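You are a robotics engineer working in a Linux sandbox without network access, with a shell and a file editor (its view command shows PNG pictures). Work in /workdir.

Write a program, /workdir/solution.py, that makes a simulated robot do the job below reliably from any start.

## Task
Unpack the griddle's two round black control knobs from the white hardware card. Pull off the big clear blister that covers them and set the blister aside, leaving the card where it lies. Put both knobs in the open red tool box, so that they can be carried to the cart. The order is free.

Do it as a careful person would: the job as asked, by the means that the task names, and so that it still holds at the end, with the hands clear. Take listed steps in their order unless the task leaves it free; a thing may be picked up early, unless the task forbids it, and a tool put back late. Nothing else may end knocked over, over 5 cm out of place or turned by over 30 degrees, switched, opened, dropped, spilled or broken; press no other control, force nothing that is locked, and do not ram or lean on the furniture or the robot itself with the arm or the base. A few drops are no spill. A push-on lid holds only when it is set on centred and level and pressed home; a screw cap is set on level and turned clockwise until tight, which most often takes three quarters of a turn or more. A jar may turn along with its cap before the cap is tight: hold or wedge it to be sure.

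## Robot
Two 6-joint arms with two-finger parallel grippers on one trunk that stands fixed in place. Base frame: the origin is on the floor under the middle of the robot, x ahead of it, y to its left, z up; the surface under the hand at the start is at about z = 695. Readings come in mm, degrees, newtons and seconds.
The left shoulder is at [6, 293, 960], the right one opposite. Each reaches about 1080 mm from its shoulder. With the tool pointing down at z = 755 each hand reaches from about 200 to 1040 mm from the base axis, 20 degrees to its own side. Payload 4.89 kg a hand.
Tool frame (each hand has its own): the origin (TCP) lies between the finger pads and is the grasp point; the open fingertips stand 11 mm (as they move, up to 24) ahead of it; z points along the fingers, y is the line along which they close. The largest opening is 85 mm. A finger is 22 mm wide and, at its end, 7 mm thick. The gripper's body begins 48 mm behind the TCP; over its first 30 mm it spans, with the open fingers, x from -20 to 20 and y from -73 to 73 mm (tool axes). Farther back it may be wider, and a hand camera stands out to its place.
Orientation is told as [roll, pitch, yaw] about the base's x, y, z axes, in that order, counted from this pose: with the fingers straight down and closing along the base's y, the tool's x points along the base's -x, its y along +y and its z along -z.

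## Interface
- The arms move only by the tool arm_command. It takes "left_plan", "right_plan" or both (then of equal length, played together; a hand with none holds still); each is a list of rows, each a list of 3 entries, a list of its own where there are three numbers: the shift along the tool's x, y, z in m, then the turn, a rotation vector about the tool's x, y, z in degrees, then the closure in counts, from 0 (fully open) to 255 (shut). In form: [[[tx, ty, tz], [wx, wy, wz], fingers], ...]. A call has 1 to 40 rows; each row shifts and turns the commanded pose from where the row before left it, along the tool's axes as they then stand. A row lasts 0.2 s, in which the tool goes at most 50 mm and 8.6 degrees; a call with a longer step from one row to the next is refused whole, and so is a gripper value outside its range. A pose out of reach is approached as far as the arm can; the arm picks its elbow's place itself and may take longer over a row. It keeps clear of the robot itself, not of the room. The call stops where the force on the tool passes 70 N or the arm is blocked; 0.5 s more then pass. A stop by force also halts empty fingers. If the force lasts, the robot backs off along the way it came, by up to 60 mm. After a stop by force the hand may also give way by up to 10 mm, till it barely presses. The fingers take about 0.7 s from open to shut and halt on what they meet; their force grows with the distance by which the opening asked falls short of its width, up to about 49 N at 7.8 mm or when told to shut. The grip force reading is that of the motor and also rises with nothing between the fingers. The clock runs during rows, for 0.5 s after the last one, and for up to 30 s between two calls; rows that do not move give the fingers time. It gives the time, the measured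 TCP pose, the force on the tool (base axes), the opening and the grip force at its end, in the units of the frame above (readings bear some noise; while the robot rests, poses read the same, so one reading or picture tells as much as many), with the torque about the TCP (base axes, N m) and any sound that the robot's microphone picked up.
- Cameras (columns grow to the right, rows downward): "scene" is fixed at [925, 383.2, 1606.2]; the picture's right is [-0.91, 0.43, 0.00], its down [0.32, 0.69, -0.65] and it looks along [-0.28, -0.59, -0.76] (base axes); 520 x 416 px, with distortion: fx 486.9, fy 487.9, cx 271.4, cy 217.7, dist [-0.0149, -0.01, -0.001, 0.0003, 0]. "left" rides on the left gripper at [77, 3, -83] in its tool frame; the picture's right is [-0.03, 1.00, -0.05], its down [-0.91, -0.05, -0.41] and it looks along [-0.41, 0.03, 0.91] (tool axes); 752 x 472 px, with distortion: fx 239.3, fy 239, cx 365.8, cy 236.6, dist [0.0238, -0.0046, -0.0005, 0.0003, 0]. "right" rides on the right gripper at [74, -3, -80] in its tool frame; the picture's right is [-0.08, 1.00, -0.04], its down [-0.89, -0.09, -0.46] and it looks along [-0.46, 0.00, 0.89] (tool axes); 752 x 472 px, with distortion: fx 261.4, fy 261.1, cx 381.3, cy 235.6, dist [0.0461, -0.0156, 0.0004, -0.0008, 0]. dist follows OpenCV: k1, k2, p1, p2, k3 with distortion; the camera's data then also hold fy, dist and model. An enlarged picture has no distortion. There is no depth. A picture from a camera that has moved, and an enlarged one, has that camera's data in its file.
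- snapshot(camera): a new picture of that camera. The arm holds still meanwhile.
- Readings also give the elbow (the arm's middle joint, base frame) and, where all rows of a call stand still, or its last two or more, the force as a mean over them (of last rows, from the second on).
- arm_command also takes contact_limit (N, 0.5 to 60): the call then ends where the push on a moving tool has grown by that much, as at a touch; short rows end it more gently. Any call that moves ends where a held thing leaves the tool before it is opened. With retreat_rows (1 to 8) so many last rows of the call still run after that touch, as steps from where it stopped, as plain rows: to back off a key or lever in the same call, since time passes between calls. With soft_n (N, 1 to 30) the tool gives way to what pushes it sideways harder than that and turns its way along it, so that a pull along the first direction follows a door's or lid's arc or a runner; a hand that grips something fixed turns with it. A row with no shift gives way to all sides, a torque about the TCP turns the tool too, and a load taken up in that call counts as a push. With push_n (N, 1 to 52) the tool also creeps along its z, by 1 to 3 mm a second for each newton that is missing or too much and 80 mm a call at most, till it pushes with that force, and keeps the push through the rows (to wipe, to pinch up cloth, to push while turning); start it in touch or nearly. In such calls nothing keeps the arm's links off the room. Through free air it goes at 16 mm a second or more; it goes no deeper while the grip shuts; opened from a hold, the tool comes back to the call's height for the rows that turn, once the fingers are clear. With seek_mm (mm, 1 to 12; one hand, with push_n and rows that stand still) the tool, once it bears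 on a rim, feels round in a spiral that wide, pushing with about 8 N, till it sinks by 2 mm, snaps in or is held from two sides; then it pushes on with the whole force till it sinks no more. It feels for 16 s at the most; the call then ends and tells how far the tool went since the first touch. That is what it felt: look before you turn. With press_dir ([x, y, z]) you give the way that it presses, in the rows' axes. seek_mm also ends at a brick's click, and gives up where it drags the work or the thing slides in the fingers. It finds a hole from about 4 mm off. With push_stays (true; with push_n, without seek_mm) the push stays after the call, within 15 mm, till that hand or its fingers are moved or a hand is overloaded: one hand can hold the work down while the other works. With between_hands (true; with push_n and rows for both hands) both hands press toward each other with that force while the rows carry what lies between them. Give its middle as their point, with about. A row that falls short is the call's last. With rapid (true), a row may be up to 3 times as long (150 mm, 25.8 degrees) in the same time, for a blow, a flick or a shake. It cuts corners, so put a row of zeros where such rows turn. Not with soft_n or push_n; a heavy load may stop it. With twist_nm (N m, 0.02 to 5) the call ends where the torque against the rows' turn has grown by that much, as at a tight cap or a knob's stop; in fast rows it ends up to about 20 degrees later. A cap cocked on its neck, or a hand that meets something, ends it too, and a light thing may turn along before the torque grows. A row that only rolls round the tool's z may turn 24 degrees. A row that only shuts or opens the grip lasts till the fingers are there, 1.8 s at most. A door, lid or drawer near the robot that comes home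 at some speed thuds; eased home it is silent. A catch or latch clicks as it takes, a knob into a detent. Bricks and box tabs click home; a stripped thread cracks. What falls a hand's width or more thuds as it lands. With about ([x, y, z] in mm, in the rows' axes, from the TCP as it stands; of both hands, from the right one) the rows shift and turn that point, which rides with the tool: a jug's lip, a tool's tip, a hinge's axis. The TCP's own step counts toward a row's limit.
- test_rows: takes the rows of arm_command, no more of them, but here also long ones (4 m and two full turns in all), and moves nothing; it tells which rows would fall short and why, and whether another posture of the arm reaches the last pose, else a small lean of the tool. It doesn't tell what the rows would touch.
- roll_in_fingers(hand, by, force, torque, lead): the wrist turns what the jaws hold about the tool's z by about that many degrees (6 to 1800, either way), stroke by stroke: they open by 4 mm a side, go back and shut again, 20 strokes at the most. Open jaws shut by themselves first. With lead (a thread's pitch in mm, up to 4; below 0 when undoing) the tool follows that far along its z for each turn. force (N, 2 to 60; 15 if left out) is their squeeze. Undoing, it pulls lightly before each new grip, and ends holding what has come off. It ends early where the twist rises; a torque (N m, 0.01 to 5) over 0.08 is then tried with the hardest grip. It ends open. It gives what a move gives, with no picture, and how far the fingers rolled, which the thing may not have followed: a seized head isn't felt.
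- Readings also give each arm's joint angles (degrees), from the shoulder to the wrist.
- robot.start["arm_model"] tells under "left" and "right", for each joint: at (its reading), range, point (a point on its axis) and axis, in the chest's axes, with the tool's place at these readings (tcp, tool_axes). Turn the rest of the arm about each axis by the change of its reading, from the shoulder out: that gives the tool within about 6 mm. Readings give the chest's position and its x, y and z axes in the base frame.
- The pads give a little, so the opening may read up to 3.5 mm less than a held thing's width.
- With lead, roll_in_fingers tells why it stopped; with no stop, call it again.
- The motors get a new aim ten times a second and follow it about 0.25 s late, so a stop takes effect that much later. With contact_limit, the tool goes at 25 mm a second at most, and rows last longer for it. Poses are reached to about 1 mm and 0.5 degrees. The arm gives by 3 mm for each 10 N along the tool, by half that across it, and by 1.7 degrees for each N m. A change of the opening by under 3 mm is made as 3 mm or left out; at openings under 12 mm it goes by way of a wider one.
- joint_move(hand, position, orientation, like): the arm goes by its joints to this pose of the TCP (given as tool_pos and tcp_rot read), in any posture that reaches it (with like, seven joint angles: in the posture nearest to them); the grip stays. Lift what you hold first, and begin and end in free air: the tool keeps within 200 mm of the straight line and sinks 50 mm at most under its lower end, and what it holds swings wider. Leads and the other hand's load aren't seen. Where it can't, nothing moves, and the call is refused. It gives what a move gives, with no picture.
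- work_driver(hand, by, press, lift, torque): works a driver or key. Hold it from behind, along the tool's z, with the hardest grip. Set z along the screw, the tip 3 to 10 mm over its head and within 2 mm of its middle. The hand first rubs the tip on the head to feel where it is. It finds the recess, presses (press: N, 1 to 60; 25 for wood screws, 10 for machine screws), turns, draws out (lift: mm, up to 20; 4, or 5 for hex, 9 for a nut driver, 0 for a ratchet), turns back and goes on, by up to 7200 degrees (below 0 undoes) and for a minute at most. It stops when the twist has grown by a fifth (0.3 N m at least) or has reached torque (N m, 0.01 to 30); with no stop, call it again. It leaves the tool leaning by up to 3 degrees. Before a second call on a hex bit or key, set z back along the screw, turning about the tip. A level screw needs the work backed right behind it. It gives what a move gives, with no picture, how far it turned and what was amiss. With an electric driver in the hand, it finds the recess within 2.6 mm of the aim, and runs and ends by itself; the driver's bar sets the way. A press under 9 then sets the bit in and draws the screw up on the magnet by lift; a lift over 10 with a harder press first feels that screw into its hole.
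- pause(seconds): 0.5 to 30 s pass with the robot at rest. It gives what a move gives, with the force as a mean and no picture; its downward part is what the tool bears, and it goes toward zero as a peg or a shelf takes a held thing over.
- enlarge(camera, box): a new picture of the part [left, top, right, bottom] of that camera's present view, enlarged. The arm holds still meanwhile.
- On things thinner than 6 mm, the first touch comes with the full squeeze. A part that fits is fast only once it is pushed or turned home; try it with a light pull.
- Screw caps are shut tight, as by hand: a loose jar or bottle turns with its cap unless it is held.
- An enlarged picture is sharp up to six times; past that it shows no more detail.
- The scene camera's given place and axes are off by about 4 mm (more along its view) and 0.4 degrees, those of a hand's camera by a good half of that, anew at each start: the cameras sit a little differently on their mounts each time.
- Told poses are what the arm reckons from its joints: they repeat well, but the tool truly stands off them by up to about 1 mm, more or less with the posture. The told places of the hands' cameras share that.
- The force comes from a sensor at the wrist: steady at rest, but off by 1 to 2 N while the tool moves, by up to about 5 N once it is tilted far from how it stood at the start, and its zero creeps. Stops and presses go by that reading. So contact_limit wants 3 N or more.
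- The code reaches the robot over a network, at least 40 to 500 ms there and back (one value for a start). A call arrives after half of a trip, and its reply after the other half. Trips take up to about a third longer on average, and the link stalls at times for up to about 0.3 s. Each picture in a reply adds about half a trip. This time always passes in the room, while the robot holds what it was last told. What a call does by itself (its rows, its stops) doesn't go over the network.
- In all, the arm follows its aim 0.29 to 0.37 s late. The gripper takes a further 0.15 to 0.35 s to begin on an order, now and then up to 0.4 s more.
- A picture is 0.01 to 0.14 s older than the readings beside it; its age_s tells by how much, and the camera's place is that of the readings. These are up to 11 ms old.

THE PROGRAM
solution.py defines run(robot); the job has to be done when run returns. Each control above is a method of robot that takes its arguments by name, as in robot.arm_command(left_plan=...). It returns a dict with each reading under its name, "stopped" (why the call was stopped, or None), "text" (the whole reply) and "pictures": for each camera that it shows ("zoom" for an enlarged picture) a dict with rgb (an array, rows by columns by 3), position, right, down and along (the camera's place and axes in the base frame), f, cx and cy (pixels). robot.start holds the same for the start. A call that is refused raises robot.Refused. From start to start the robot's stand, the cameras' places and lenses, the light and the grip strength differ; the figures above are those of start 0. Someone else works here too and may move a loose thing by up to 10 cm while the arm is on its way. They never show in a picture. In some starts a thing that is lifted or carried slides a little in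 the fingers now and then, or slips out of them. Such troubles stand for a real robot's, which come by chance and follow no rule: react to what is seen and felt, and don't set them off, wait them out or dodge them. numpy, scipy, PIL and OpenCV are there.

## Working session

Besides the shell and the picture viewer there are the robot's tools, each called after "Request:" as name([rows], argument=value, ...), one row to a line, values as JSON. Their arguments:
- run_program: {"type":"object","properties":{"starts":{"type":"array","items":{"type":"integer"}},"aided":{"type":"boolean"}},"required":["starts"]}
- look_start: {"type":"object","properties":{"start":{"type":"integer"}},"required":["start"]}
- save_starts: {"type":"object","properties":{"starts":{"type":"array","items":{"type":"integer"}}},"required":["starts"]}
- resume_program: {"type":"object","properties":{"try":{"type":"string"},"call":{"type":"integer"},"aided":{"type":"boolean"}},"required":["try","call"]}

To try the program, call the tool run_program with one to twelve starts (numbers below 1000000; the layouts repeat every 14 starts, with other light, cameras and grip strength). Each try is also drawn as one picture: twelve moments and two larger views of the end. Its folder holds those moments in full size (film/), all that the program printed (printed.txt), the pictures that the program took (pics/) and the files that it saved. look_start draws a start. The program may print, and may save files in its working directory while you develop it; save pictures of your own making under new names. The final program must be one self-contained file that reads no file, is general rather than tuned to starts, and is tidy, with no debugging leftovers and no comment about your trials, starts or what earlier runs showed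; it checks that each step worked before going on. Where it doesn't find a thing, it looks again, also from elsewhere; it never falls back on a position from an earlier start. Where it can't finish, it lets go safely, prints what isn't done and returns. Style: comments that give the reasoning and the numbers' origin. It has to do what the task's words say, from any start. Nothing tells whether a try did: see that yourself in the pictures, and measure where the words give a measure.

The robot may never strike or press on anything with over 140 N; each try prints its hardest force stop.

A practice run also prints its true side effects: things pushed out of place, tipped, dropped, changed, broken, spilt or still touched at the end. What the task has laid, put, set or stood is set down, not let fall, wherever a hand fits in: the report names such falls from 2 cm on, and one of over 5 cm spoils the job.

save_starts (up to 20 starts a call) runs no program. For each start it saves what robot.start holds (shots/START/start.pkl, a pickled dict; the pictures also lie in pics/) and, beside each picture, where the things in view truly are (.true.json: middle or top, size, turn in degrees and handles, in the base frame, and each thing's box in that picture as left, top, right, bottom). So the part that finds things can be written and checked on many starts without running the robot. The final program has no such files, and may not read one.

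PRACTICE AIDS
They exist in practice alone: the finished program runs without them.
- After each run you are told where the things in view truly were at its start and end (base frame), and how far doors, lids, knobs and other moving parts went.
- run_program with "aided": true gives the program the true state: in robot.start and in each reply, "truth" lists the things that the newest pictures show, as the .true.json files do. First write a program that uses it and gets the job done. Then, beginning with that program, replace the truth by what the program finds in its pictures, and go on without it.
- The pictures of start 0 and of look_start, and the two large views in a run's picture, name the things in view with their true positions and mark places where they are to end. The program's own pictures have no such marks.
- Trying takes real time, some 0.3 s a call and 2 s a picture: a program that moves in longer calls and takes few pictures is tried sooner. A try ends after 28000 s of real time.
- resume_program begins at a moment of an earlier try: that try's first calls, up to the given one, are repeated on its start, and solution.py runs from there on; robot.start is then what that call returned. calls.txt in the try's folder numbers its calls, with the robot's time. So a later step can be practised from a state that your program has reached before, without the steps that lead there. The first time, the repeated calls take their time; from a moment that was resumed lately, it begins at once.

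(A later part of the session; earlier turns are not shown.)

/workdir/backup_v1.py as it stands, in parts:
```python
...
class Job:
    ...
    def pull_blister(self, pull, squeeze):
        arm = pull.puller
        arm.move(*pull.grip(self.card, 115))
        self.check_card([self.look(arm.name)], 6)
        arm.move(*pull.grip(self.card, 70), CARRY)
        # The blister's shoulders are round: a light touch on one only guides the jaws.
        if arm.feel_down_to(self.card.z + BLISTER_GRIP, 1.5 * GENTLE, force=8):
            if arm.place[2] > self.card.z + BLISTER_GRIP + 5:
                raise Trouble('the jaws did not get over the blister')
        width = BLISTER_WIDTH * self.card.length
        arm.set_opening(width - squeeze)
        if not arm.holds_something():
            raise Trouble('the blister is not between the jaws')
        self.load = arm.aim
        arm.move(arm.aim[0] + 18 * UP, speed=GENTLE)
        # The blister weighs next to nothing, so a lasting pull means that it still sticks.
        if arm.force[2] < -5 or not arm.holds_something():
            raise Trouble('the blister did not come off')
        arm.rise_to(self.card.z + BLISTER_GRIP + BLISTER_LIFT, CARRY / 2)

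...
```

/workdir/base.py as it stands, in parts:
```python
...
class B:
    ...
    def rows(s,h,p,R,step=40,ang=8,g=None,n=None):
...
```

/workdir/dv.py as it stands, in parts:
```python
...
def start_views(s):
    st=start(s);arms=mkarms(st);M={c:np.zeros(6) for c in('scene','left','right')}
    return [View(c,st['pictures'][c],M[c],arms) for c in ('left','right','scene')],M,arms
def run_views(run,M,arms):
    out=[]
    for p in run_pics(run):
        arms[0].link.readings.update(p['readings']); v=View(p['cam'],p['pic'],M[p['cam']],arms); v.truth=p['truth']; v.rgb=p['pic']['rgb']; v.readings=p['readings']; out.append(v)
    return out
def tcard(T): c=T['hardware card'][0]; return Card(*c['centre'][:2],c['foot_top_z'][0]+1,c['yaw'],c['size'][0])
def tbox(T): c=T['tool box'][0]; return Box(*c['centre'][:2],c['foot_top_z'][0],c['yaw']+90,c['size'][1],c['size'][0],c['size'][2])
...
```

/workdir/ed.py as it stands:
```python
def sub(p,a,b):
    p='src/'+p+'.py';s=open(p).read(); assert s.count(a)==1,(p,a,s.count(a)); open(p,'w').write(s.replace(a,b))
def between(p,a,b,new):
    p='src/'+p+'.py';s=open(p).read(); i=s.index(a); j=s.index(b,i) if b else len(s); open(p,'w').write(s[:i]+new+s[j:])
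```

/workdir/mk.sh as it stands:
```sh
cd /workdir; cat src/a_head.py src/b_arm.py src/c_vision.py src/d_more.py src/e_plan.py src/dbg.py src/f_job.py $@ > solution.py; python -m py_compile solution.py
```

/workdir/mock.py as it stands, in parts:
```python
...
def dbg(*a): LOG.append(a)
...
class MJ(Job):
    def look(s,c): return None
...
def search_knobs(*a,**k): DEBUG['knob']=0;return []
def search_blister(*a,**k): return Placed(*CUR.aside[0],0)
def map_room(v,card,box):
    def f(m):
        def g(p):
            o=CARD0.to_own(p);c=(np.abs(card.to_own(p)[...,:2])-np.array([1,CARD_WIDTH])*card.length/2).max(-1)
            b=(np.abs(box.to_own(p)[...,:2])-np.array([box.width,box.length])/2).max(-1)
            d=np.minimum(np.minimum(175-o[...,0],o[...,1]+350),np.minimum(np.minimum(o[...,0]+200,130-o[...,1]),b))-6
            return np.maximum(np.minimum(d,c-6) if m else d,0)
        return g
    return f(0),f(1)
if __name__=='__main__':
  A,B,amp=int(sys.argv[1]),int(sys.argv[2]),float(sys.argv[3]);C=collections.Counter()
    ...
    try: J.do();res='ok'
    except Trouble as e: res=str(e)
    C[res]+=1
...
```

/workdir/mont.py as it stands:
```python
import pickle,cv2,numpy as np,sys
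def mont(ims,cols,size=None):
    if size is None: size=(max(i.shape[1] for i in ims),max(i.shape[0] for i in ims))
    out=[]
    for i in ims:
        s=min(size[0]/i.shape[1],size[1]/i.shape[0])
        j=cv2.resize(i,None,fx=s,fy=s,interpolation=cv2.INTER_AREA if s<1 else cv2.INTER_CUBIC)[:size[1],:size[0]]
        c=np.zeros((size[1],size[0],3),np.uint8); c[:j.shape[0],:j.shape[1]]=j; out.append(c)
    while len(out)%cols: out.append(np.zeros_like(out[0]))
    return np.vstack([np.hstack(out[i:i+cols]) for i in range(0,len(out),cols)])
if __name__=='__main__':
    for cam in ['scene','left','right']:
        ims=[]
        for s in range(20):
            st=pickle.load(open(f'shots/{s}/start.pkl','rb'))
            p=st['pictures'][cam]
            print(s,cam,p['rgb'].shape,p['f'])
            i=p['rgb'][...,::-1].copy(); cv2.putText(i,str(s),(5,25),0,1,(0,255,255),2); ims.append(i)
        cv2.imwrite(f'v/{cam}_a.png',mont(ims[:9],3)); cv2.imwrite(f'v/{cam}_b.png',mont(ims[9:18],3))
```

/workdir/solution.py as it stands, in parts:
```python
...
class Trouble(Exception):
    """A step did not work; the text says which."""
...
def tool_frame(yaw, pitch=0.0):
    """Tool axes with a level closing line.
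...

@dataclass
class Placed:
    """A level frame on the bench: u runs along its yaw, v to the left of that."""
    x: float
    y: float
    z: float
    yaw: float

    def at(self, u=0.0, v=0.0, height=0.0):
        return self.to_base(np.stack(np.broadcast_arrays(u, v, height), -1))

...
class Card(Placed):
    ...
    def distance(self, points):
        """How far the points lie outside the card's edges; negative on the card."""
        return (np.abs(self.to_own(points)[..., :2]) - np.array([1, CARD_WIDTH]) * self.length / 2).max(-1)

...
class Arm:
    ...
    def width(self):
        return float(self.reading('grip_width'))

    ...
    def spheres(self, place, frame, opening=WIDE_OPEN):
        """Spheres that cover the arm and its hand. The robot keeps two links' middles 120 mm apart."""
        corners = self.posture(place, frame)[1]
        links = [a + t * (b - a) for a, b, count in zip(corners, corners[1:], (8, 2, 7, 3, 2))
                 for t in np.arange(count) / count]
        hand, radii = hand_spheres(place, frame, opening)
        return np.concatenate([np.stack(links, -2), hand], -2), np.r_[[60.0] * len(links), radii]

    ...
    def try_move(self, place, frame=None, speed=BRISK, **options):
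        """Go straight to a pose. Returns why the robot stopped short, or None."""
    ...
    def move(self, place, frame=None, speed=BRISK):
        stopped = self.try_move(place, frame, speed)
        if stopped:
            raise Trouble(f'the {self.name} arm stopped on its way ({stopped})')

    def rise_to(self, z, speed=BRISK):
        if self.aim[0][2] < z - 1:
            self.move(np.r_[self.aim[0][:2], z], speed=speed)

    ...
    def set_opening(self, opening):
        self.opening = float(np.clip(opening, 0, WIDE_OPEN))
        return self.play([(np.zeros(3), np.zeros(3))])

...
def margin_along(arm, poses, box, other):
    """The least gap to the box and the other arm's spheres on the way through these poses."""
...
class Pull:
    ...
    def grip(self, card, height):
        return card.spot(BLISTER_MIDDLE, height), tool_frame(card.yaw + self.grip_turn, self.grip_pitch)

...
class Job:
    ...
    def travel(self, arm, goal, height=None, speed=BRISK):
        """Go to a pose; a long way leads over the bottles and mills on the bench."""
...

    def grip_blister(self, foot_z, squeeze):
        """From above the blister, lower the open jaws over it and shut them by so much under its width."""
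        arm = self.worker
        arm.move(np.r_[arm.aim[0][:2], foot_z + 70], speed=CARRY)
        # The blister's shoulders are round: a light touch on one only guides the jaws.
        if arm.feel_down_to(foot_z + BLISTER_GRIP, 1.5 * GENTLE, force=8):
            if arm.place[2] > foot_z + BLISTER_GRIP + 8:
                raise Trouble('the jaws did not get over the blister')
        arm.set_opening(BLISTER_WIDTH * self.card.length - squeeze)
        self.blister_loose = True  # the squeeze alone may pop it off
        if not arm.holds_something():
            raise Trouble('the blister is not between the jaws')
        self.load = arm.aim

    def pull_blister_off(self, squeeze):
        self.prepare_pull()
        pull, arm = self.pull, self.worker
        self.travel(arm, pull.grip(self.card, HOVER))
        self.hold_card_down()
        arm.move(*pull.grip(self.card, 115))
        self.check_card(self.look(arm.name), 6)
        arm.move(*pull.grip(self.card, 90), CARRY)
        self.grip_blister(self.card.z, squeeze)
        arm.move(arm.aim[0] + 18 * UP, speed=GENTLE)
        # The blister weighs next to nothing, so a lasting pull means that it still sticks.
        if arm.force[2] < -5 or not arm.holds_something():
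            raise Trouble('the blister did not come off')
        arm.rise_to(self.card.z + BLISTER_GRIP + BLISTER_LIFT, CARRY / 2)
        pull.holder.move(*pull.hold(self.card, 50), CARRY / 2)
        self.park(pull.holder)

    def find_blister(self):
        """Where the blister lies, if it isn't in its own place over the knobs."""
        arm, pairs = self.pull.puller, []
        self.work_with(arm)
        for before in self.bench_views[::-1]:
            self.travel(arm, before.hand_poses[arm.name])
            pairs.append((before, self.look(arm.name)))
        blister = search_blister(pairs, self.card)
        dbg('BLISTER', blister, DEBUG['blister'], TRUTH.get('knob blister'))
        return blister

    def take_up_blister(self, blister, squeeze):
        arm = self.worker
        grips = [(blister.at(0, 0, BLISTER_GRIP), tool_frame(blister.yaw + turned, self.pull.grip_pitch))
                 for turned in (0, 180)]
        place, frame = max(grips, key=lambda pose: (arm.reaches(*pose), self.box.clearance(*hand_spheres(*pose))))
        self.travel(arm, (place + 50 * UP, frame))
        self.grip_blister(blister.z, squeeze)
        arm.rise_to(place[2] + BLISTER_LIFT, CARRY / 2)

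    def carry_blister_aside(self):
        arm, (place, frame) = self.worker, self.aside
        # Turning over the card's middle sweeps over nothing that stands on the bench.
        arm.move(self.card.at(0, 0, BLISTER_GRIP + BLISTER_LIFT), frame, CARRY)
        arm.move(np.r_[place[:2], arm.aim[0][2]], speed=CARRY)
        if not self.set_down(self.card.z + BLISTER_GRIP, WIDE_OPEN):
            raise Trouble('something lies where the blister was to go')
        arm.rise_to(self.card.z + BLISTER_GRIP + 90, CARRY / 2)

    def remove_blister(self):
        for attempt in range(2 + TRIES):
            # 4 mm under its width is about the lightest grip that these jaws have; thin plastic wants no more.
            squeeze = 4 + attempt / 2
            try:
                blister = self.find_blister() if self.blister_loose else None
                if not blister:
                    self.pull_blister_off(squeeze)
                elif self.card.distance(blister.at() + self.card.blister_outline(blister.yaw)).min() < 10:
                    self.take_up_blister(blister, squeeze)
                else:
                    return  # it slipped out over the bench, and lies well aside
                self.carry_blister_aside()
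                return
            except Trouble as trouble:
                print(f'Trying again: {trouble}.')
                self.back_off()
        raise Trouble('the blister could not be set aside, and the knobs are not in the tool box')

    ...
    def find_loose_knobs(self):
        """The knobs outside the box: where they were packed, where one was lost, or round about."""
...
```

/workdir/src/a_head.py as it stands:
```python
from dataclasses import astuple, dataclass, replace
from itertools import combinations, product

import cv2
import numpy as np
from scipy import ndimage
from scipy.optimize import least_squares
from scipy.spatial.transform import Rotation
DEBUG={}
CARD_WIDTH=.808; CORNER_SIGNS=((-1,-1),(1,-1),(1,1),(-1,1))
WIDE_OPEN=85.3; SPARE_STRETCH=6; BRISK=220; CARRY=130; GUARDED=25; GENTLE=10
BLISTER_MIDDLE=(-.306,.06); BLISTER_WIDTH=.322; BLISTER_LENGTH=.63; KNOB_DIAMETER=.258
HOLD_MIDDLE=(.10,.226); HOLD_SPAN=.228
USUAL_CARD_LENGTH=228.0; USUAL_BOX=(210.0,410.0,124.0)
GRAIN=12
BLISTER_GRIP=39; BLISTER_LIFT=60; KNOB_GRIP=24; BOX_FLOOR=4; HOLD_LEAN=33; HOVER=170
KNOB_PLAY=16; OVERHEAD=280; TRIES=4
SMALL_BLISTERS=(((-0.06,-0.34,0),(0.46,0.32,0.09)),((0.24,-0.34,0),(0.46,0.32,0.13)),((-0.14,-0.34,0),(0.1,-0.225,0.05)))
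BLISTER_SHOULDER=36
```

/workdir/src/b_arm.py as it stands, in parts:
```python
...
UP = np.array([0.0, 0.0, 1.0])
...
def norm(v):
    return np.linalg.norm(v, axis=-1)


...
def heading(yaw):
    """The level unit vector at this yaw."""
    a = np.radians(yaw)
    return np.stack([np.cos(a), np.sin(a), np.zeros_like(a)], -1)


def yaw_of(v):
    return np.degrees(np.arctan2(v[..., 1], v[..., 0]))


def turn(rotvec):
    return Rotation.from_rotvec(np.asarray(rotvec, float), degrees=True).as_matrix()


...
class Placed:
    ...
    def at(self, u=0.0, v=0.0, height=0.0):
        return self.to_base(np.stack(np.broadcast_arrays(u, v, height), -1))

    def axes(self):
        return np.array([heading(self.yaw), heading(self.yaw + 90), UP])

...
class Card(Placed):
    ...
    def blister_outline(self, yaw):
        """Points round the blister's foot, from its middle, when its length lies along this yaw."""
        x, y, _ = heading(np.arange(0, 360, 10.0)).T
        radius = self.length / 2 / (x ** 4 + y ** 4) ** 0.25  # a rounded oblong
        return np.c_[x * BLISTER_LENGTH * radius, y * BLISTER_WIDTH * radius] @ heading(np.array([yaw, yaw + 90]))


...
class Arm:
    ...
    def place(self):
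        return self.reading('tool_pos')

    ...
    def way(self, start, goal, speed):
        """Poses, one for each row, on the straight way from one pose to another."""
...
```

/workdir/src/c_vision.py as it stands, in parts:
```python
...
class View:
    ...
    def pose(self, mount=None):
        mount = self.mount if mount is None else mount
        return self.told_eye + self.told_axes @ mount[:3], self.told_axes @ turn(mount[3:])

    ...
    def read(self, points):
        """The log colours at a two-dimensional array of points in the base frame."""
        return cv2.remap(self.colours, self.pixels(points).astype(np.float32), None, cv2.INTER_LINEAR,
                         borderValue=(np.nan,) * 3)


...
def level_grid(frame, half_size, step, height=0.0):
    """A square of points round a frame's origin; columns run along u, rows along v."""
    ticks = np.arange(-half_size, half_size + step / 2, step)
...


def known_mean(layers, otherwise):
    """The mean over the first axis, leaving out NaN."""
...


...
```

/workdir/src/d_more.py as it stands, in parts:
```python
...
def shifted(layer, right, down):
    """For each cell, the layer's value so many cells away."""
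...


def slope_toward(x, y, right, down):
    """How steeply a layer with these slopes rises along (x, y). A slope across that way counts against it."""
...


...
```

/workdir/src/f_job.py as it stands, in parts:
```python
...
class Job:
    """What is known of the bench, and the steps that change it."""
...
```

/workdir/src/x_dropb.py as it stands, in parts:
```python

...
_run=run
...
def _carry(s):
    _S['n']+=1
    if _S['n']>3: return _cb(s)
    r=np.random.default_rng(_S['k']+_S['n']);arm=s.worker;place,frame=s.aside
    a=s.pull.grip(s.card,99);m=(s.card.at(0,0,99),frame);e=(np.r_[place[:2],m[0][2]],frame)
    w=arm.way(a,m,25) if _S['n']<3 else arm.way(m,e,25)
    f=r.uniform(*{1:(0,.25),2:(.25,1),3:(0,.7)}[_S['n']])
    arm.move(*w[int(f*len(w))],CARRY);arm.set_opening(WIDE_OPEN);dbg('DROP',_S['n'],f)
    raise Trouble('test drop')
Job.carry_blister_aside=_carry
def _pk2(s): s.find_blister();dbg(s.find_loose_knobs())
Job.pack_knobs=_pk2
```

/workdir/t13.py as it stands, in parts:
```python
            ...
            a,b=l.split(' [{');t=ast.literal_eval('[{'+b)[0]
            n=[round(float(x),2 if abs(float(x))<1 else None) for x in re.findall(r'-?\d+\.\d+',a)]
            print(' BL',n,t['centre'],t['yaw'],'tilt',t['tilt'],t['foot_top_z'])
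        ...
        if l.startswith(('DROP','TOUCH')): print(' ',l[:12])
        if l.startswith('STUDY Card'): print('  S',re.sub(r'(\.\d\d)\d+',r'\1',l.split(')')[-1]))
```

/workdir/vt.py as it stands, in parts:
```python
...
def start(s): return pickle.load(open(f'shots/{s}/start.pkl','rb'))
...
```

```bash
cd /workdir && cat > t14.py <<'E'
from dv import *
import dv,re,copy
def cases():
    for s in (0,1,5):
        run=f'011_start{s}';V,M,arms=start_views(s);R=run_views(run,M,arms);L=open(f'runs/{run}/log.txt').read().split('\n')
        pics=[]
        for l in L:
            m=re.search(r"snapshot {'camera': '(left|right)'} pic (\d+)",l)
            if m: pics.append(int(m[2]));cam=m[1]
            if l.startswith('ASIDE'): before=pics[:3]+pics[-1:]
            if l.startswith('STUDY Card'):
                card=eval(l[6:l.index(')')+1]);M[cam][:]=eval(','.join(l[l.index('[')+1:-1].split()))
            if l.startswith('BLISTER'):
                t=eval('[{'+l.split(' [{')[1])[0]
                yield s,card,[(R[a],R[b]) for a,b in zip(before[::-1],pics[-4:])],t
def refine(pairs,card,b,SH=36,shrink=1.0):
    outline=card.blister_outline(b.yaw);normals=heading(yaw_of(np.roll(outline,-1,0)-np.roll(outline,1,0))-90)
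    def score(X):
        T=np.swapaxes(turn(X[:,3:]),1,2);n=normals@T;mid=b.at(0,0,SH/2)+X[:,None,:3]+outline@T;out=[]
        for before,now in pairs:
            far=((now.eye-mid)*n).sum(-1,keepdims=True)<0
            p=mid+np.where(far,SH/2,-SH/2)*T[:,None,2]-far*shrink*n
            i,o=((now.read(p+d*n)-before.read(p+d*n))[...,0] for d in(-2,2))
            out.append(np.clip((o-i)/0.08,0,1))
        return known_mean(out,.1).mean(-1)
    rng=np.random.default_rng(0);X=np.zeros((30,6))
    for k in 0.8**np.arange(10):
        X=np.r_[X,np.repeat(X,20,0)+k*rng.normal(0,[4,4,8,14,14,4],(600,6))]
        S=score(X);X=X[np.argsort(-S)[:30]]
    return X[0],S.max()
if __name__=='__main__':
  DEBUG['bthr']=0;prev=None
  for s,card,pairs,t in cases():
    b=search_blister(pairs,card);s0=DEBUG['blister'];t0=time.time();x,sc=refine(pairs,card,b);A=turn(x[3:])
    P=card.blister_outline(b.yaw)@A.T
    print(s,round(s0,2),round(float(sc),2),np.round(b.at(0,0,21)+x[:3]-t['centre']),'tilt',round(np.degrees(np.arccos(A[2,2]))),t['tilt'],np.round(b.axes()@x[3:]),round(np.ptp(P[:,2])+45*A[2,2]),np.diff(t['foot_top_z']),round(time.time()-t0,1),end=' ')
    if prev and prev[0]==s:
        pp=[(a[1],c[1]) for a,c in zip(prev[1],pairs)];b=search_blister(pp,card);x,sc=refine(pp,card,b);print('| null',round(DEBUG['blister'],2),round(float(sc),2),np.round(b.at()-t['centre'])[:2],end='')
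    print();prev=s,pairs
E
python t14.py
```

```text
0 0.56 0.63 [ 6. -5. -7.] tilt 27 49 [-27.   3.   1.] 74 [92.] 0.2 
0 0.68 0.82 [-2.  2.  3.] tilt 6 5 [-3.  6. -2.] 59 [54.] 0.2 | null 0.68 0.8 [2. 1.]
0 0.74 0.85 [ 1. -2.  0.] tilt 9 10 [ 8. -3.  2.] 59 [66.] 0.1 | null 0.77 0.87 [-1. -0.]
0 0.77 0.9 [-0.  0. -3.] tilt 12 9 [-11.   4.   0.] 63 [61.] 0.1 | null 0.66 0.85 [2. 1.]
0 0.81 0.92 [-1.  2. -5.] tilt 10 9 [-9.  2. -0.] 58 [61.] 0.1 | null 0.45 0.65 [ 1. -2.]
1 0.56 0.73 [ 2.  2. -4.] tilt 25 20 [25.  3. -2.] 78 [72.] 0.2 
1 0.54 0.72 [-0.  3. -6.] tilt 15 20 [15.  5. -1.] 71 [72.] 0.1 | null 0.43 0.63 [5. 5.]
1 0.54 0.71 [ 1. -1. -1.] tilt 26 20 [25.  8. -1.] 86 [72.] 0.2 | null 0.32 0.4 [ -56. -276.]
1 0.51 0.69 [  1.   3. -12.] tilt 19 20 [18.  6. -0.] 76 [72.] 0.2 | null 0.36 0.56 [ 4. -0.]
1 0.45 0.7 [  2.   3. -12.] tilt 20 20 [19.  7.  0.] 79 [72.] 0.1 | null 0.34 0.39 [-179. -260.]
5 0.73 0.78 [ 1. -1. -3.] tilt 3 3 [-3. -1. -0.] 49 [51.] 0.1 
5 0.53 0.69 [ 1. -1. -3.] tilt 22 31 [21.  7.  2.] 78 [92.] 0.2 | null 0.57 0.69 [2. 1.]
5 0.5 0.57 [ 1. -1. 10.] tilt 12 180 [10.  5. -1.] 66 [44.] 0.2 | null 0.5 0.57 [ 1. -2.]
5 0.49 0.57 [ 1. -0.  9.] tilt 12 180 [10.  7. -2.] 69 [44.] 0.2 | null 0.42 0.6 [-153.  232.]
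```

```bash
cd /workdir && python - <<'E'
from ed import *
between('d_more','def search_blister(','def map_room(','''def darkening(before, now):
    """The change between two views from the same pose, as a view. Dark parts, which show only grain, are left out."""
    change = copy(now)
    floor = np.nanpercentile(now.colours[..., 0], 75) - 0.8
    change.colours = np.maximum(before.colours, floor) - np.maximum(now.colours, floor)
    return change


def outward_yaws(outline):
    return yaw_of(np.roll(outline, -1, 0) - np.roll(outline, 1, 0)) - 90


def search_blister(changes, card):
    """Where the blister lies now: the middle of its foot and its axes. None if it shows in no new place.

    It is too clear to be told in one picture. But against the views from before
    the pull, it darkens what is inside its outline, which runs along the foot
    on the near side and along the shoulder on the far one.
    """
    step = 2.0
    grid = level_grid(card, 300, step, 8)  # it may have fallen onto the small blisters
    slopes = [[np.gradient(ndimage.gaussian_filter(-change.read(level)[..., 0], 0.8))
               for level in (grid, grid + BLISTER_SHOULDER * UP)] for change in changes]
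    edges = []
    for outward in heading(np.arange(0, 360, 15.0)):
        layers = []
        for change, (foot, shoulder) in zip(changes, slopes):
            down, right = np.where((change.eye - grid) @ (outward @ card.axes()) > 0, foot, shoulder)
            layers.append(np.clip(slope_toward(*outward[:2], right, down) / 0.012 - 0.3, 0, 1))
        edges.append(known_mean(layers, 0.2))
    guesses = []
    for yaw in range(0, 180, 5):
        outline = card.blister_outline(yaw) / step
        score = np.mean([shifted(edges[round(outward / 15) % 24], x, y)
                         for outward, (x, y, _) in zip(outward_yaws(outline), outline)], 0)
        _, top, _, (column, row) = cv2.minMaxLoc(np.nan_to_num(score))
        guesses.append((top, grid[row, column], card.yaw + yaw))
    top, middle, yaw = max(guesses, key=lambda guess: guess[0])
    foot, axes, support = fit_blister(changes, card, middle, yaw)
    DEBUG['blister'] = top, float(support)
    return (foot, axes) if support > DEBUG.get('bthr', 0.5) else None


def fit_blister(changes, card, foot, yaw):
    """Shift and tilt the blister onto its outline. Returns its foot, its axes and the share of the outline that shows."""
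    outline = card.blister_outline(yaw)
    outward, half = heading(outward_yaws(outline)), BLISTER_SHOULDER / 2 * UP

    def support(moves):
        tilts = np.swapaxes(turn(moves[:, 3:]), 1, 2)
        waist, normals, rise = foot + half + moves[:, None, :3] + outline @ tilts, outward @ tilts, (half @ tilts)[:, None]
        steps = []
        for change in changes:
            edge = waist - np.sign(((change.eye - waist) * normals).sum(-1, keepdims=True)) * rise
            inside, outside = (change.read(edge + offset * normals)[..., 0] for offset in (-2.5, 1.5))
            steps.append(np.clip((inside - outside) / 0.08, 0, 1))
        return known_mean(steps, 0.1).mean(-1)

    # The measure is too ragged for slopes: keep the best 30 of ever closer random tries.
    chance, moves = np.random.default_rng(0), np.zeros((30, 6))
    for scale in 0.8 ** np.arange(10):
        moves = np.r_[moves, np.repeat(moves, 20, 0) + scale * chance.normal(0, [4, 4, 8, 14, 14, 4], (600, 6))]
        moves = moves[np.argsort(-support(moves))[:30]]
    shift, tilt = moves[:, :3].mean(0), turn(moves[:, 3:].mean(0))
    return foot + half + shift - tilt @ half, tilt @ turn(yaw * UP), support(moves)[0]


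''')
sub('a_head','from dataclasses','from copy import copy\nfrom dataclasses')
s=open('t14.py').read();s=s[:s.index('def refine')].replace(',copy','')+'''
if __name__=='__main__':
  DEBUG['bthr']=0;prev=None
  for s,card,pairs,t in cases():
    f,A=search_blister([darkening(*p) for p in pairs],card)
    print(s,np.round(DEBUG['blister'],2),np.round(f+22*A[:,2]-t['centre']),'tilt',round(np.degrees(np.arccos(A[2,2]))),t['tilt'],end=' ')
    if prev and prev[0]==s:
        f,A=search_blister([darkening(a[1],c[1]) for a,c in zip(prev[1],pairs)],card);print('| null',np.round(DEBUG['blister'],2),np.round(f-t['centre'])[:2],end='')
    print();prev=s,pairs
'''
open('t14.py','w').write(s)
E
python t14.py
```

```text
0 [0.5  0.67] [ 3. -4. -5.] tilt 9 49 
0 [0.7 0.8] [-1.  2.  3.] tilt 4 5 | null [0.69 0.76] [-3.  3.]
0 [0.74 0.85] [-0. -1. -2.] tilt 7 10 | null [0.77 0.88] [ 1. -2.]
0 [0.74 0.88] [ 0.  1. -4.] tilt 11 9 | null [0.58 0.79] [1. 4.]
0 [0.77 0.89] [-0.  1. -4.] tilt 12 9 | null [0.42 0.65] [-90. 292.]
1 [0.55 0.71] [ 0.  2. -7.] tilt 18 20 
1 [0.54 0.76] [-1.  2. -6.] tilt 17 20 | null [0.42 0.68] [10.  7.]
1 [0.56 0.73] [ 1.  2. -9.] tilt 19 20 | null [0.34 0.42] [-178. -268.]
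1 [0.51 0.69] [-1.  1. -9.] tilt 19 20 | null [0.42 0.52] [ -61. -166.]
1 [0.48 0.66] [  1.   2. -18.] tilt 14 20 | null [0.4  0.52] [ -62. -195.]
5 [0.58 0.76] [ 2. -0. -2.] tilt 4 3 
5 [0.48 0.68] [ 4. -2. -2.] tilt 29 31 | null [0.53 0.67] [ 6. -4.]
5 [0.5 0.6] [-0. -0.  8.] tilt 13 180 | null [0.5  0.58] [5. 1.]
5 [0.49 0.59] [0. 0. 7.] tilt 14 180 | null [0.37 0.54] [-182.  264.]
```

```bash
cd /workdir && cat > t12.py <<'E'
from t14 import *
C=list(cases());rows=[]
for i in (4,13):
    card=C[i][1];g=level_grid(card,300,2,8)
    rows.append(np.hstack([np.clip(128-np.nan_to_num(darkening(a[1],c[1]).read(g)[...,0])*800,0,255).astype(np.uint8)[::-1] for a,c in zip(C[i-1][2],C[i][2])]))
cv2.imwrite('v/a.png',np.vstack(rows))
E
python t12.py
```

```text
(no output)
```

View /workdir/v/a.png

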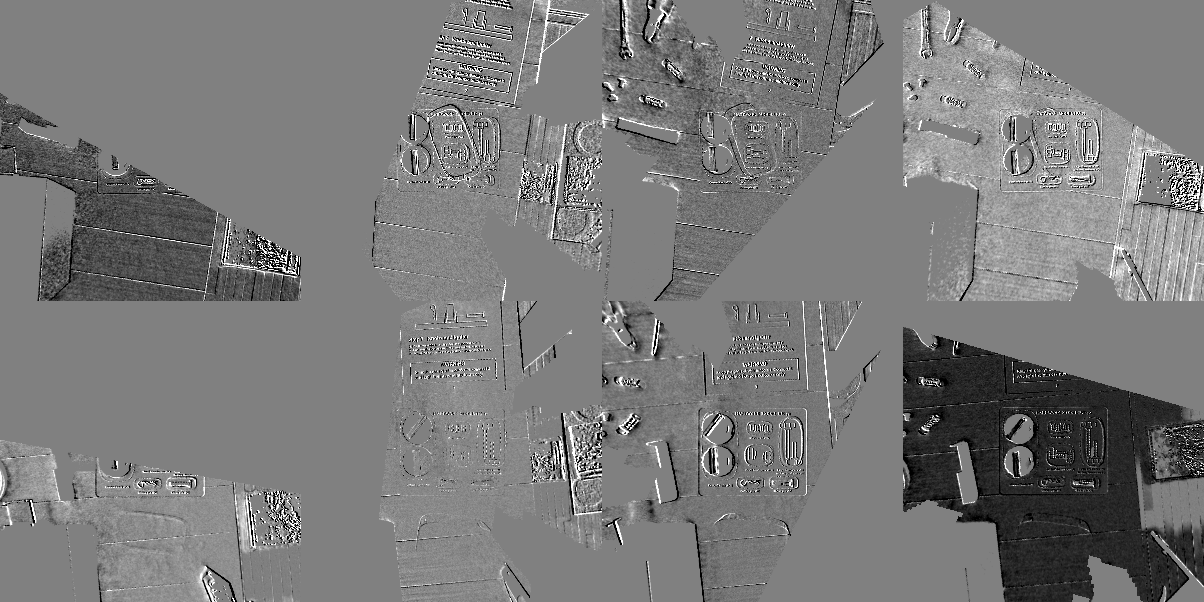

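```bash
cd /workdir && python - <<'E'
from ed import *
between('d_more','def darkening(','def outward_yaws(','''class Darkening:
    """By how much a view has darkened against an earlier one from the same pose."""

    def __init__(self, before, now):
        self.eye, self.before, self.now = now.eye, copy(before), copy(now)
        for view in (self.before, self.now):
            # Under half the bench's brightness there is mostly grain. Closing wipes out fine print.
            red = np.maximum(view.colours[..., 0] - np.nanpercentile(view.colours[..., 0], 75), -0.8)
            view.colours = cv2.morphologyEx(red, cv2.MORPH_CLOSE, np.ones((DEBUG.get('k', 3),) * 2))

    def read(self, points):
        return self.before.read(points) - self.now.read(points)


''')
sub('d_more','-change.read(level)[..., 0]','-change.read(level)')
sub('d_more','change.read(edge + offset * normals)[..., 0]','change.read(edge + offset * normals)')
sub('d_more','np.clip((inside - outside) / 0.08, 0, 1)',"np.clip((inside - outside) / 0.08, DEBUG.get('neg', 0), 1)")
s=open('t14.py').read();s=s[:s.index("if __name__")]+'''
if __name__=='__main__':
 DEBUG['bthr']=0;C=list(cases())
 for DEBUG['k'],DEBUG['neg'] in eval(sys.argv[1]):
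  T=[];N=[];E=[]
  for i,(s,card,pairs,t) in enumerate(C):
    f,A=search_blister([Darkening(*p) for p in pairs],card);T.append(DEBUG['blister']);e=f+22*A[:,2]-t['centre'];E.append((norm(e[:2]),e[2],np.degrees(np.arccos(A[2,2]))-t['tilt']%180))
    if i in (4,7,8,9,13):
        f,A=search_blister([Darkening(a[1],c[1]) for a,c in zip(C[i-1][2],pairs)],card);N.append(DEBUG['blister']+(norm((f-t['centre'])[:2])/100,))
  print(DEBUG['k'],DEBUG['neg']);print((np.array(T).T*100).astype(int));print(np.array(E).T.round().astype(int));print((np.array(N).T*100).astype(int).tolist())
'''
open('t14.py','w').write(s)
E
python t14.py "[(1,0),(1,-1)]" > o1.txt & python t14.py "[(3,0),(3,-1)]" > o2.txt; wait; cat o1.txt o2.txt
```

```text
1 0
[[53 72 74 68 72 53 53 54 49 45 56 50 50 49]
 [61 76 84 88 90 72 72 69 67 66 76 69 57 56]]
[[  9   3   1   1   1   2   2   2   0   3   2   1   1   0]
 [ -6   4  -1  -5  -4  -7  -6  -7  -7 -12  -3  -4   8   5]
 [-34  -1  -4   4   3   0  -3  -3   3  -2   0 -17  13  17]]
[[34, 26, 32, 29, 31], [62, 39, 55, 31, 51], [1, 310, 8, 306, 329]]
1 -1
[[53 72 74 68 72 53 53 54 49 45 56 50 50 49]
 [50 68 72 85 86 60 63 58 56 57 67 60 56 55]]
[[ 11   2   1   1   1   2   2   2   2   3   1   2   1   0]
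 [ -8   3  -1  -4  -4  -6  -6  -8 -12 -18  -2  -2   8   6]
 [-37   0  -2   3   3   0  -3  -4  -1  -6   2 -18  13  16]]
[[34, 26, 32, 29, 31], [54, 37, 47, 28, 45], [1, 303, 11, 310, 323]]
3 0
[[54 65 67 73 76 51 50 49 45 41 54 51 50 50]
 [60 75 77 89 90 66 63 65 61 58 72 64 56 55]]
[[ 11   3   1   1   1   3   3   3   2   4   2   2   0   0]
 [ -8   2  -4  -5  -6  -8  -7 -10 -11 -12  -4  -3   7   4]
 [-39  -1  -1   3  -1  -3  -3  -5   0  -3  -1 -17  14  18]]
[[34, 26, 29, 27, 29], [49, 31, 52, 32, 51], [287, 319, 12, 319, 323]]
3 -1
[[54 65 67 73 76 51 50 49 45 41 54 51 50 50]
 [51 65 70 87 88 54 53 56 48 47 64 61 55 54]]
[[ 10   1   1   1   1   3   3   3   3   2   2   2   1   0]
 [ -7  -3  -7  -6  -6  -8  -9 -11 -12 -17  -3  -1   8   5]
 [-39   3   0   3  -1  -2  -4  -2   0  -7   3 -14  13  16]]
[[34, 26, 29, 27, 29], [41, 31, 44, 32, 47], [286, 320, 14, 320, 319]]
```

```bash
cd /workdir && python - <<'E'
from ed import *
between('d_more','class Darkening','def outward_yaws(','''class Darkening:
    """By how much a view has darkened against an earlier one from the same pose."""

    def __init__(self, before, now):
        self.eye = now.eye
        self.views = [(view, np.nanpercentile(view.colours[..., 0], 75)) for view in (before, now)]

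    def read(self, points):
        # What is under half as bright as the bench shows mostly grain.
        before, now = (np.maximum(view.read(points)[..., 0] - bench, -0.8) for view, bench in self.views)
        return before - now


''')
sub('a_head','from copy import copy\n','')
between('d_more','    foot, axes, support = fit_blister','def fit_blister',"""    DEBUG['blister'] = top
    return fit_blister(changes, card, middle, yaw) if top > 0.4 else None


""")
sub('d_more',"DEBUG.get('neg', 0)","0")
sub('d_more'," Returns its foot, its axes and the share of the outline that shows.","")
sub('d_more',"""    shift, tilt = moves[:, :3].mean(0), turn(moves[:, 3:].mean(0))
    return foot + half + shift - tilt @ half, tilt @ turn(yaw * UP), support(moves)[0]""","""    shift, tilt = moves.mean(0).reshape(2, 3)
    return Blister(foot + half + shift - turn(tilt) @ half, yaw, tilt)""")
sub('d_more',"Where the blister lies now: the middle of its foot and its axes. None if","Where the blister lies now; None if")
sub('b_arm','''@dataclass
class Box(''','''@dataclass
class Blister:
    """The blister lying loose: the middle of its foot, the yaw of its length, and a rotation vector after that."""
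    foot: np.ndarray
    yaw: float
    tilt: np.ndarray


@dataclass
class Box(''')
between('f_job','    def grip_blister','        arm.set_opening(BLISTER_WIDTH','''    def grip_blister(self, place, squeeze):
        """Bring the open jaws over the blister and shut them by so much under its width."""
        arm = self.worker
        # The blister's shoulders are round: a light touch on one only guides the jaws.
        arm.try_move(place, speed=1.5 * GENTLE, contact_limit=8)
        if norm(arm.place - place) > 15:
            raise Trouble('the jaws did not get over the blister')
''')
sub('f_job','''        arm.move(*pull.grip(self.card, 90), CARRY)
        self.grip_blister(self.card.z, squeeze)''','''        arm.move(*pull.grip(self.card, 70), CARRY)
        self.grip_blister(pull.grip(self.card, BLISTER_GRIP)[0], squeeze)''')
sub('f_job','arm, pairs = self.pull.puller, []','arm, changes = self.pull.puller, []')
sub('f_job','pairs.append((before, self.look(arm.name)))','changes.append(Darkening(before, self.look(arm.name)))')
sub('f_job','search_blister(pairs,','search_blister(changes,')
between('f_job','    def take_up_blister','    def carry_blister_aside','''    def take_up_blister(self, blister):
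        """Take it from where it has fallen, with the hand tilted like it as far as there is room."""
        arm, other = self.worker, self.other(self.worker)
        place = blister.foot + BLISTER_GRIP * turn(blister.tilt) @ UP
        for share, turned in product((1, 0.5, 0), (0, 180)):
            tilt = turn(share * blister.tilt)
            frame = tilt @ tool_frame(blister.yaw + turned, self.pull.grip_pitch)
            above = place + 50 * tilt @ UP, frame
            if margin_along(arm, [above, (place, frame)], self.box, other.spheres(*other.aim)) > 5:
                break
        else:
            raise Trouble('the hand cannot get at the blister')
        self.travel(arm, above)
        self.grip_blister(place, LIGHT_SQUEEZE)
        arm.move(*above, CARRY / 2)

''')
between('f_job','    def remove_blister','            except Trouble','''    def remove_blister(self):
        for attempt in range(2 * TRIES):
            try:
                blister = self.find_blister() if self.blister_loose else None
                if not blister:
                    self.pull_blister_off(LIGHT_SQUEEZE + attempt / 2)
                elif self.card.distance(blister.foot + self.card.blister_outline(blister.yaw)).min() < 10:
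                    self.take_up_blister(blister)
                else:
                    return  # it slipped out over the bench, and lies well aside
                self.carry_blister_aside()
                return
''')
open('src/a_head.py','a').write('LIGHT_SQUEEZE=4\n')
sub('x_dropb',"""    a=s.pull.grip""","""    arm.rise_to(s.card.z+99);a=s.pull.grip""")
sub('x_dropb',"s.find_blister();dbg(s.find_loose_knobs())","dbg(s.find_loose_knobs())")
s=open('t13.py').read().replace(r"r'-?\d+\.\d+'",r"r'-?\d+\.\d*'");open('t13.py','w').write(s)
E
sh mk.sh src/x_dropb.py; python mock.py 0 1 0
cat > lint.py <<'E'
import ast,builtins,sys,symtable
src=open('solution.py').read();t=ast.parse(src);top=symtable.symtable(src,'s','exec')
G={s.get_name() for s in top.get_symbols() if s.is_assigned() or s.is_imported() or s.is_namespace()};used=set()
def walk(tb):
    for s in tb.get_symbols():
        n=s.get_name()
        if s.is_referenced() and (s.is_global() or tb is top):
            used.add(n)
            if n not in G and not hasattr(builtins,n): print('undefined',n,tb.get_name())
        if tb.get_type()=='function' and s.is_local() and not s.is_referenced() and not n.startswith(('_','.')) and n!='self' and not any(n in c.get_identifiers() for c in tb.get_children()): print('unused local',n,tb.get_name())
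    for c in tb.get_children(): walk(c)
walk(top);print('unused globals',G-used-{'run'})
defs={n.name for n in ast.walk(t) if isinstance(n,ast.FunctionDef)}|{n.attr for n in ast.walk(t) if isinstance(n,ast.Attribute) and isinstance(n.ctx,ast.Store)}|{n.target.id for n in ast.walk(t) if isinstance(n,ast.AnnAssign)}
import numpy as np,cv2;from scipy import ndimage;from scipy.spatial.transform import Rotation
known=set().union(*map(dir,(np,np.ndarray,np.linalg,np.random,np.random.Generator,cv2,ndimage,Rotation,list,dict,str)))
at={n.attr for n in ast.walk(t) if isinstance(n,ast.Attribute) and isinstance(n.ctx,ast.Load)}
print('unknown attrs',at-defs-known);print('unused attrs',defs-at-used-{n.id for n in ast.walk(t) if isinstance(n,ast.Name)})
print('long',[i+1 for i,l in enumerate(src.split('\n')) if len(l)>120][:20])
E
python lint.py
```

```text
0 0 ok {'spare': 6, 'box': 21, 'gap': 12} [('right', 90, 0, 0)] [('r', 10, [-12, 21]), ('r', 0, [None, 21])] 189 3.1
Counter({'ok': 1})
unused local facing outline
unused local radii clearance
unused local own clearance
unused local closure play
unused local feature trace_outline
unused local feature fit_outline
unused local bench_z locate_card
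unused local lengths locate_card
unused local card locate_card
unused local whole search_box
unused local grid shown
unused local test shown
unused local feature find_again
unused local doubt find_again
unused local outward search_knobs
unused local box margin
unused local pitch plan_pick
unused local margin plan_set_down
unused local low_gaps plan_set_down
unused local height look_down_on
unused local pitches choose_set_down
unused local taken choose_set_down
unused globals {'_tm'}
unknown attrs {'start', 'Refused'}
unused attrs {'__init__'}
long [18, 753, 1051, 1052, 1055, 1172]
```

```bash
cd /workdir && sed -i '/unused local/d' lint.py && cat > src/x_drop.py <<'E'

# dev: let go of the load part way, to practise the recovery
_S={};_run=run
def run(robot):
    _S['r']=np.random.default_rng(int(abs(robot.start['left_tool_pos'][0]*10)+abs(robot.start['right_tool_pos'][1]*10)));_S['n']=_S['k']=0
    _run(robot)
_cb=Job.carry_blister_aside
def _carry(s):
    _S['n']+=1
    if _S['n']>1: return _cb(s)
    arm=s.worker;w=arm.way(arm.aim,(s.card.at(0,0,99),s.aside[1]),25);f=_S['r'].uniform(0,1)**2
    arm.move(*w[int(f*len(w))],CARRY);arm.set_opening(WIDE_OPEN);dbg('DROP',f)
    raise Trouble('test drop')
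Job.carry_blister_aside=_carry
_tr=Job.travel
def _travel(s,arm,goal,height=None,speed=BRISK):
    if s.load and goal is s.last_entry:
        _S['k']+=1
        if _S['k'] in (1,3):
            f=_S['r'].uniform(-.2,1);a=arm.aim
            if f>0:
                arm.rise_to(goal[0][2]);w=arm.way(arm.aim,goal,25);arm.move(*w[int(f*len(w))],CARRY)
            arm.set_opening(WIDE_OPEN);dbg('DROP k',f);raise Trouble('test drop')
    _tr(s,arm,goal,height,speed)
Job.travel=_travel
E
sh mk.sh src/x_drop.py; python lint.py
```

```text
unused globals set()
unknown attrs {'Refused', 'start'}
unused attrs {'__init__'}
long [18, 753, 1051, 1052, 1055, 1172, 1501]
```

Request:
run_program(starts=[1,8,2], aided=true)

```text
start 1: the program ran to its end; ended at 364 s after 168 calls; force stops 0; side effects: control knob was dropped, not set down; control knob was let fall 15 cm into its place; picture: runs/012_start1/film.png
truly, at the start (base frame, mm): hardware card middle [421.0, 482.0, 823.0], turned -172.0 degrees; control knob middle [500.0, 443.0, 830.0], turned -172.0 degrees; tool box middle [737.0, 782.0, 878.0], turned 6.0 degrees; control knob middle [491.0, 513.0, 830.0], turned -168.0 degrees; instruction sheet middle [402.0, 200.0, 807.0], its own corners [[505.0, 359.0, 807.0], [273.0, 339.0, 808.0], [299.0, 40.0, 807.0], [531.0, 60.0, 807.0]], 100% lying open; knob blister middle [495.0, 478.0, 832.0], turned -172.0 degrees; cross screwdriver middle [579.0, 236.0, 823.0], turned 77.0 degrees; shear pin blister middle [343.0, 540.0, 818.0], turned -172.0 degrees; cotter pin blister middle [417.0, 550.0, 812.0], turned -172.0 degrees; shear pin middle [345.0, 542.0, 814.0], turned 6.0 degrees; cotter pin middle [417.0, 552.0, 809.0], turned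 42.0 degrees; sprung leg of the cotter pin middle [415.0, 550.0, 809.0], turned to -0.0 degrees (shut 0.0, open 12.0); left tool box latch middle [638.0, 630.0, 908.0], turned to 80.0 degrees (shut 0.0, open 80.0); pliers middle [658.0, 255.0, 816.0], turned 80.0 degrees
truly, at the end (base frame, mm): hardware card middle [423.0, 486.0, 823.0], turned -172.0 degrees; control knob middle [710.0, 753.0, 833.0], turned 126.0 degrees; tool box middle [737.0, 782.0, 878.0], turned 6.0 degrees; control knob middle [623.0, 769.0, 833.0], turned 39.0 degrees; left tool box latch middle [638.0, 630.0, 908.0], turned to 80.0 degrees (shut 0.0, open 80.0); shear pin blister middle [345.0, 545.0, 818.0], turned -172.0 degrees; shear pin middle [348.0, 546.0, 814.0], turned 7.0 degrees; knob blister middle [390.0, 694.0, 831.0], turned -173.0 degrees; penlight battery middle [613.0, 421.0, 814.0], turned 106.0 degrees; tank hook middle [633.0, 536.0, 823.0], turned 121.0 degrees
truly, parts that move: sprung leg of the cotter pin turns from 0 (shut) to 12 (open) degrees: -0 at the start, -0 to -0 on the way, -0 at the end; left tool box latch turns from 0 (shut) to 80 (open) degrees: 80 at the start, 80 to 80 on the way, 80 at the end; tool box lid turns from 0 (shut) to 105 (open) degrees: 105 at the start, 105 to 105 on the way, 105 at the end; right tool box latch turns from 0 (shut) to 80 (open) degrees: 80 at the start, 80 to 80 on the way, 80 at the end; right bench drawer slides from 0 (shut) to 356 (open) mm: 0 at the start, 0 to 0 on the way, 0 at the end
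Trying again: test drop.
Trying again: the blister is not between the jaws.
Trying again: the blister is not between the jaws.
Trying again: the load slipped out of the fingers.
Trying again: test drop.
Done.

start 8: the program ran to its end; ended at 442 s after 170 calls; force stops 0; side effects: control knob was dropped, not set down; control knob was let fall 13 cm into its place; picture: runs/012_start8/film.png
truly, at the start (base frame, mm): hardware card middle [586.0, 43.0, 792.0], turned 132.0 degrees; control knob middle [598.0, -45.0, 799.0], turned 132.0 degrees; tool box middle [1015.0, -6.0, 839.0], turned -37.0 degrees; control knob middle [654.0, 7.0, 799.0], turned 142.0 degrees; lid middle [703.0, -247.0, 875.0], turned -138.0 degrees; shear pin blister middle [590.0, 140.0, 787.0], turned 132.0 degrees; shear pin middle [593.0, 139.0, 783.0], turned -49.0 degrees; spice jar middle [703.0, -247.0, 829.0], turned -138.0 degrees; cross screwdriver middle [553.0, -275.0, 793.0], turned 82.0 degrees; penlight battery middle [647.0, -184.0, 784.0], turned 36.0 degrees; knob blister middle [624.0, -21.0, 801.0], turned 132.0 degrees; instruction sheet middle [401.0, -167.0, 777.0], its own corners [[583.0, -136.0, 777.0], [417.0, 16.0, 777.0], [220.0, -198.0, 777.0], [386.0, -350.0, 777.0]], 100% lying open; penlight battery middle [697.0, -159.0, 784.0], turned 18.0 degrees; cotter pin blister middle [640.0, 85.0, 782.0], turned 132.0 degrees; sprung leg of the cotter pin middle [639.0, 86.0, 779.0], turned to -0.0 degrees (shut 0.0, open 12.0); cotter pin middle [641.0, 85.0, 779.0], turned -25.0 degrees
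truly, at the end (base frame, mm): hardware card middle [587.0, 43.0, 792.0], turned 132.0 degrees; control knob middle [759.0, 9.0, 797.0], turned 12.0 degrees; tool box middle [1015.0, -6.0, 839.0], turned -37.0 degrees; control knob middle [888.0, 59.0, 801.0], turned -76.0 degrees; left tool box latch middle [834.0, -47.0, 865.0], turned to 80.0 degrees (shut 0.0, open 80.0); cotter pin middle [642.0, 85.0, 779.0], turned -49.0 degrees; cotter pin blister middle [640.0, 85.0, 782.0], turned 132.0 degrees; knob blister middle [709.0, 160.0, 800.0], turned 42.0 degrees; tank hook middle [791.0, -141.0, 791.0], turned 115.0 degrees; penlight battery middle [697.0, -159.0, 784.0], turned 18.0 degrees; shear pin blister middle [591.0, 140.0, 787.0], turned 132.0 degrees; shear pin middle [593.0, 139.0, 783.0], turned -49.0 degrees; penlight battery middle [647.0, -184.0, 784.0], turned 36.0 degrees; lid middle [703.0, -247.0, 875.0], turned -138.0 degrees; shelf screw middle [804.0, -237.0, 782.0], turned 70.0 degrees; spice jar middle [703.0, -247.0, 829.0], turned -138.0 degrees
truly, parts that move: sprung leg of the cotter pin turns from 0 (shut) to 12 (open) degrees: -0 at the start, -0 to -0 on the way, -0 at the end; left tool box latch turns from 0 (shut) to 80 (open) degrees: 80 at the start, 80 to 80 on the way, 80 at the end; right tool box latch turns from 0 (shut) to 80 (open) degrees: 80 at the start, 80 to 80 on the way, 80 at the end; tool box lid turns from 0 (shut) to 105 (open) degrees: 105 at the start, 105 to 105 on the way, 105 at the end
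Trying again: test drop.
Trying again: test drop.
Trying again: a knob is no longer where it was seen.
Trying again: a knob is no longer where it was seen.
Trying again: a knob is no longer where it was seen.
Trying again: a knob is no longer where it was seen.
Not done: only 1 of the 2 knobs could be got into the tool box.

start 2: the program ran to its end; ended at 478 s after 217 calls; force stops 0; side effects: control knob was dropped, not set down; control knob was let fall 13 cm into its place; picture: runs/012_start2/film.png
truly, at the start (base frame, mm): hardware card middle [622.0, -17.0, 781.0], turned 139.0 degrees; control knob middle [643.0, -99.0, 788.0], turned 139.0 degrees; tool box middle [1044.0, -118.0, 828.0], turned -39.0 degrees; control knob middle [688.0, -48.0, 788.0], turned 143.0 degrees; salt mill middle [701.0, 228.0, 860.0], turned -51.0 degrees; shear pin blister middle [616.0, 75.0, 776.0], turned 139.0 degrees; shear pin middle [619.0, 75.0, 773.0], turned -43.0 degrees; penlight battery middle [656.0, -313.0, 773.0], turned -24.0 degrees; cross screwdriver middle [518.0, -337.0, 783.0], turned 31.0 degrees; cotter pin blister middle [669.0, 28.0, 771.0], turned 139.0 degrees; penlight battery middle [700.0, -194.0, 773.0], turned 48.0 degrees; sprung leg of the cotter pin middle [668.0, 30.0, 768.0], turned to -0.0 degrees (shut 0.0, open 12.0); cotter pin middle [670.0, 29.0, 768.0], turned -18.0 degrees; knob blister middle [665.0, -73.0, 790.0], turned 139.0 degrees; left tool box latch middle [862.0, -144.0, 854.0], turned to 80.0 degrees (shut 0.0, open 80.0); instruction sheet middle [406.0, -211.0, 766.0], its own corners [[589.0, -190.0, 766.0], [431.0, -29.0, 766.0], [223.0, -232.0, 766.0], [381.0, -393.0, 766.0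]], 100% lying open
truly, at the end (base frame, mm): hardware card middle [626.0, -18.0, 781.0], turned 138.0 degrees; control knob middle [965.0, -60.0, 790.0], turned -42.0 degrees; tool box middle [1044.0, -118.0, 828.0], turned -39.0 degrees; control knob middle [876.0, -44.0, 790.0], turned -23.0 degrees; cross screwdriver middle [518.0, -337.0, 783.0], turned 31.0 degrees; pliers middle [601.0, -451.0, 774.0], turned 70.0 degrees
truly, parts that move: sprung leg of the cotter pin turns from 0 (shut) to 12 (open) degrees: -0 at the start, -0 to -0 on the way, -0 at the end; left tool box latch turns from 0 (shut) to 80 (open) degrees: 80 at the start, 80 to 80 on the way, 80 at the end; right tool box latch turns from 0 (shut) to 80 (open) degrees: 80 at the start, 80 to 80 on the way, 80 at the end; tool box lid turns from 0 (shut) to 105 (open) degrees: 105 at the start, 105 to 105 on the way, 105 at the end
Trying again: the left arm stopped on its way (stopped in row 5 (left hand): the held thing left the tool; the commanded pose is now the measured one).
Trying again: test drop.
Trying again: the blister is not between the jaws.
Trying again: the blister is not between the jaws.
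Trying again: the load slipped out of the fingers.
Trying again: test drop.
Done.
```

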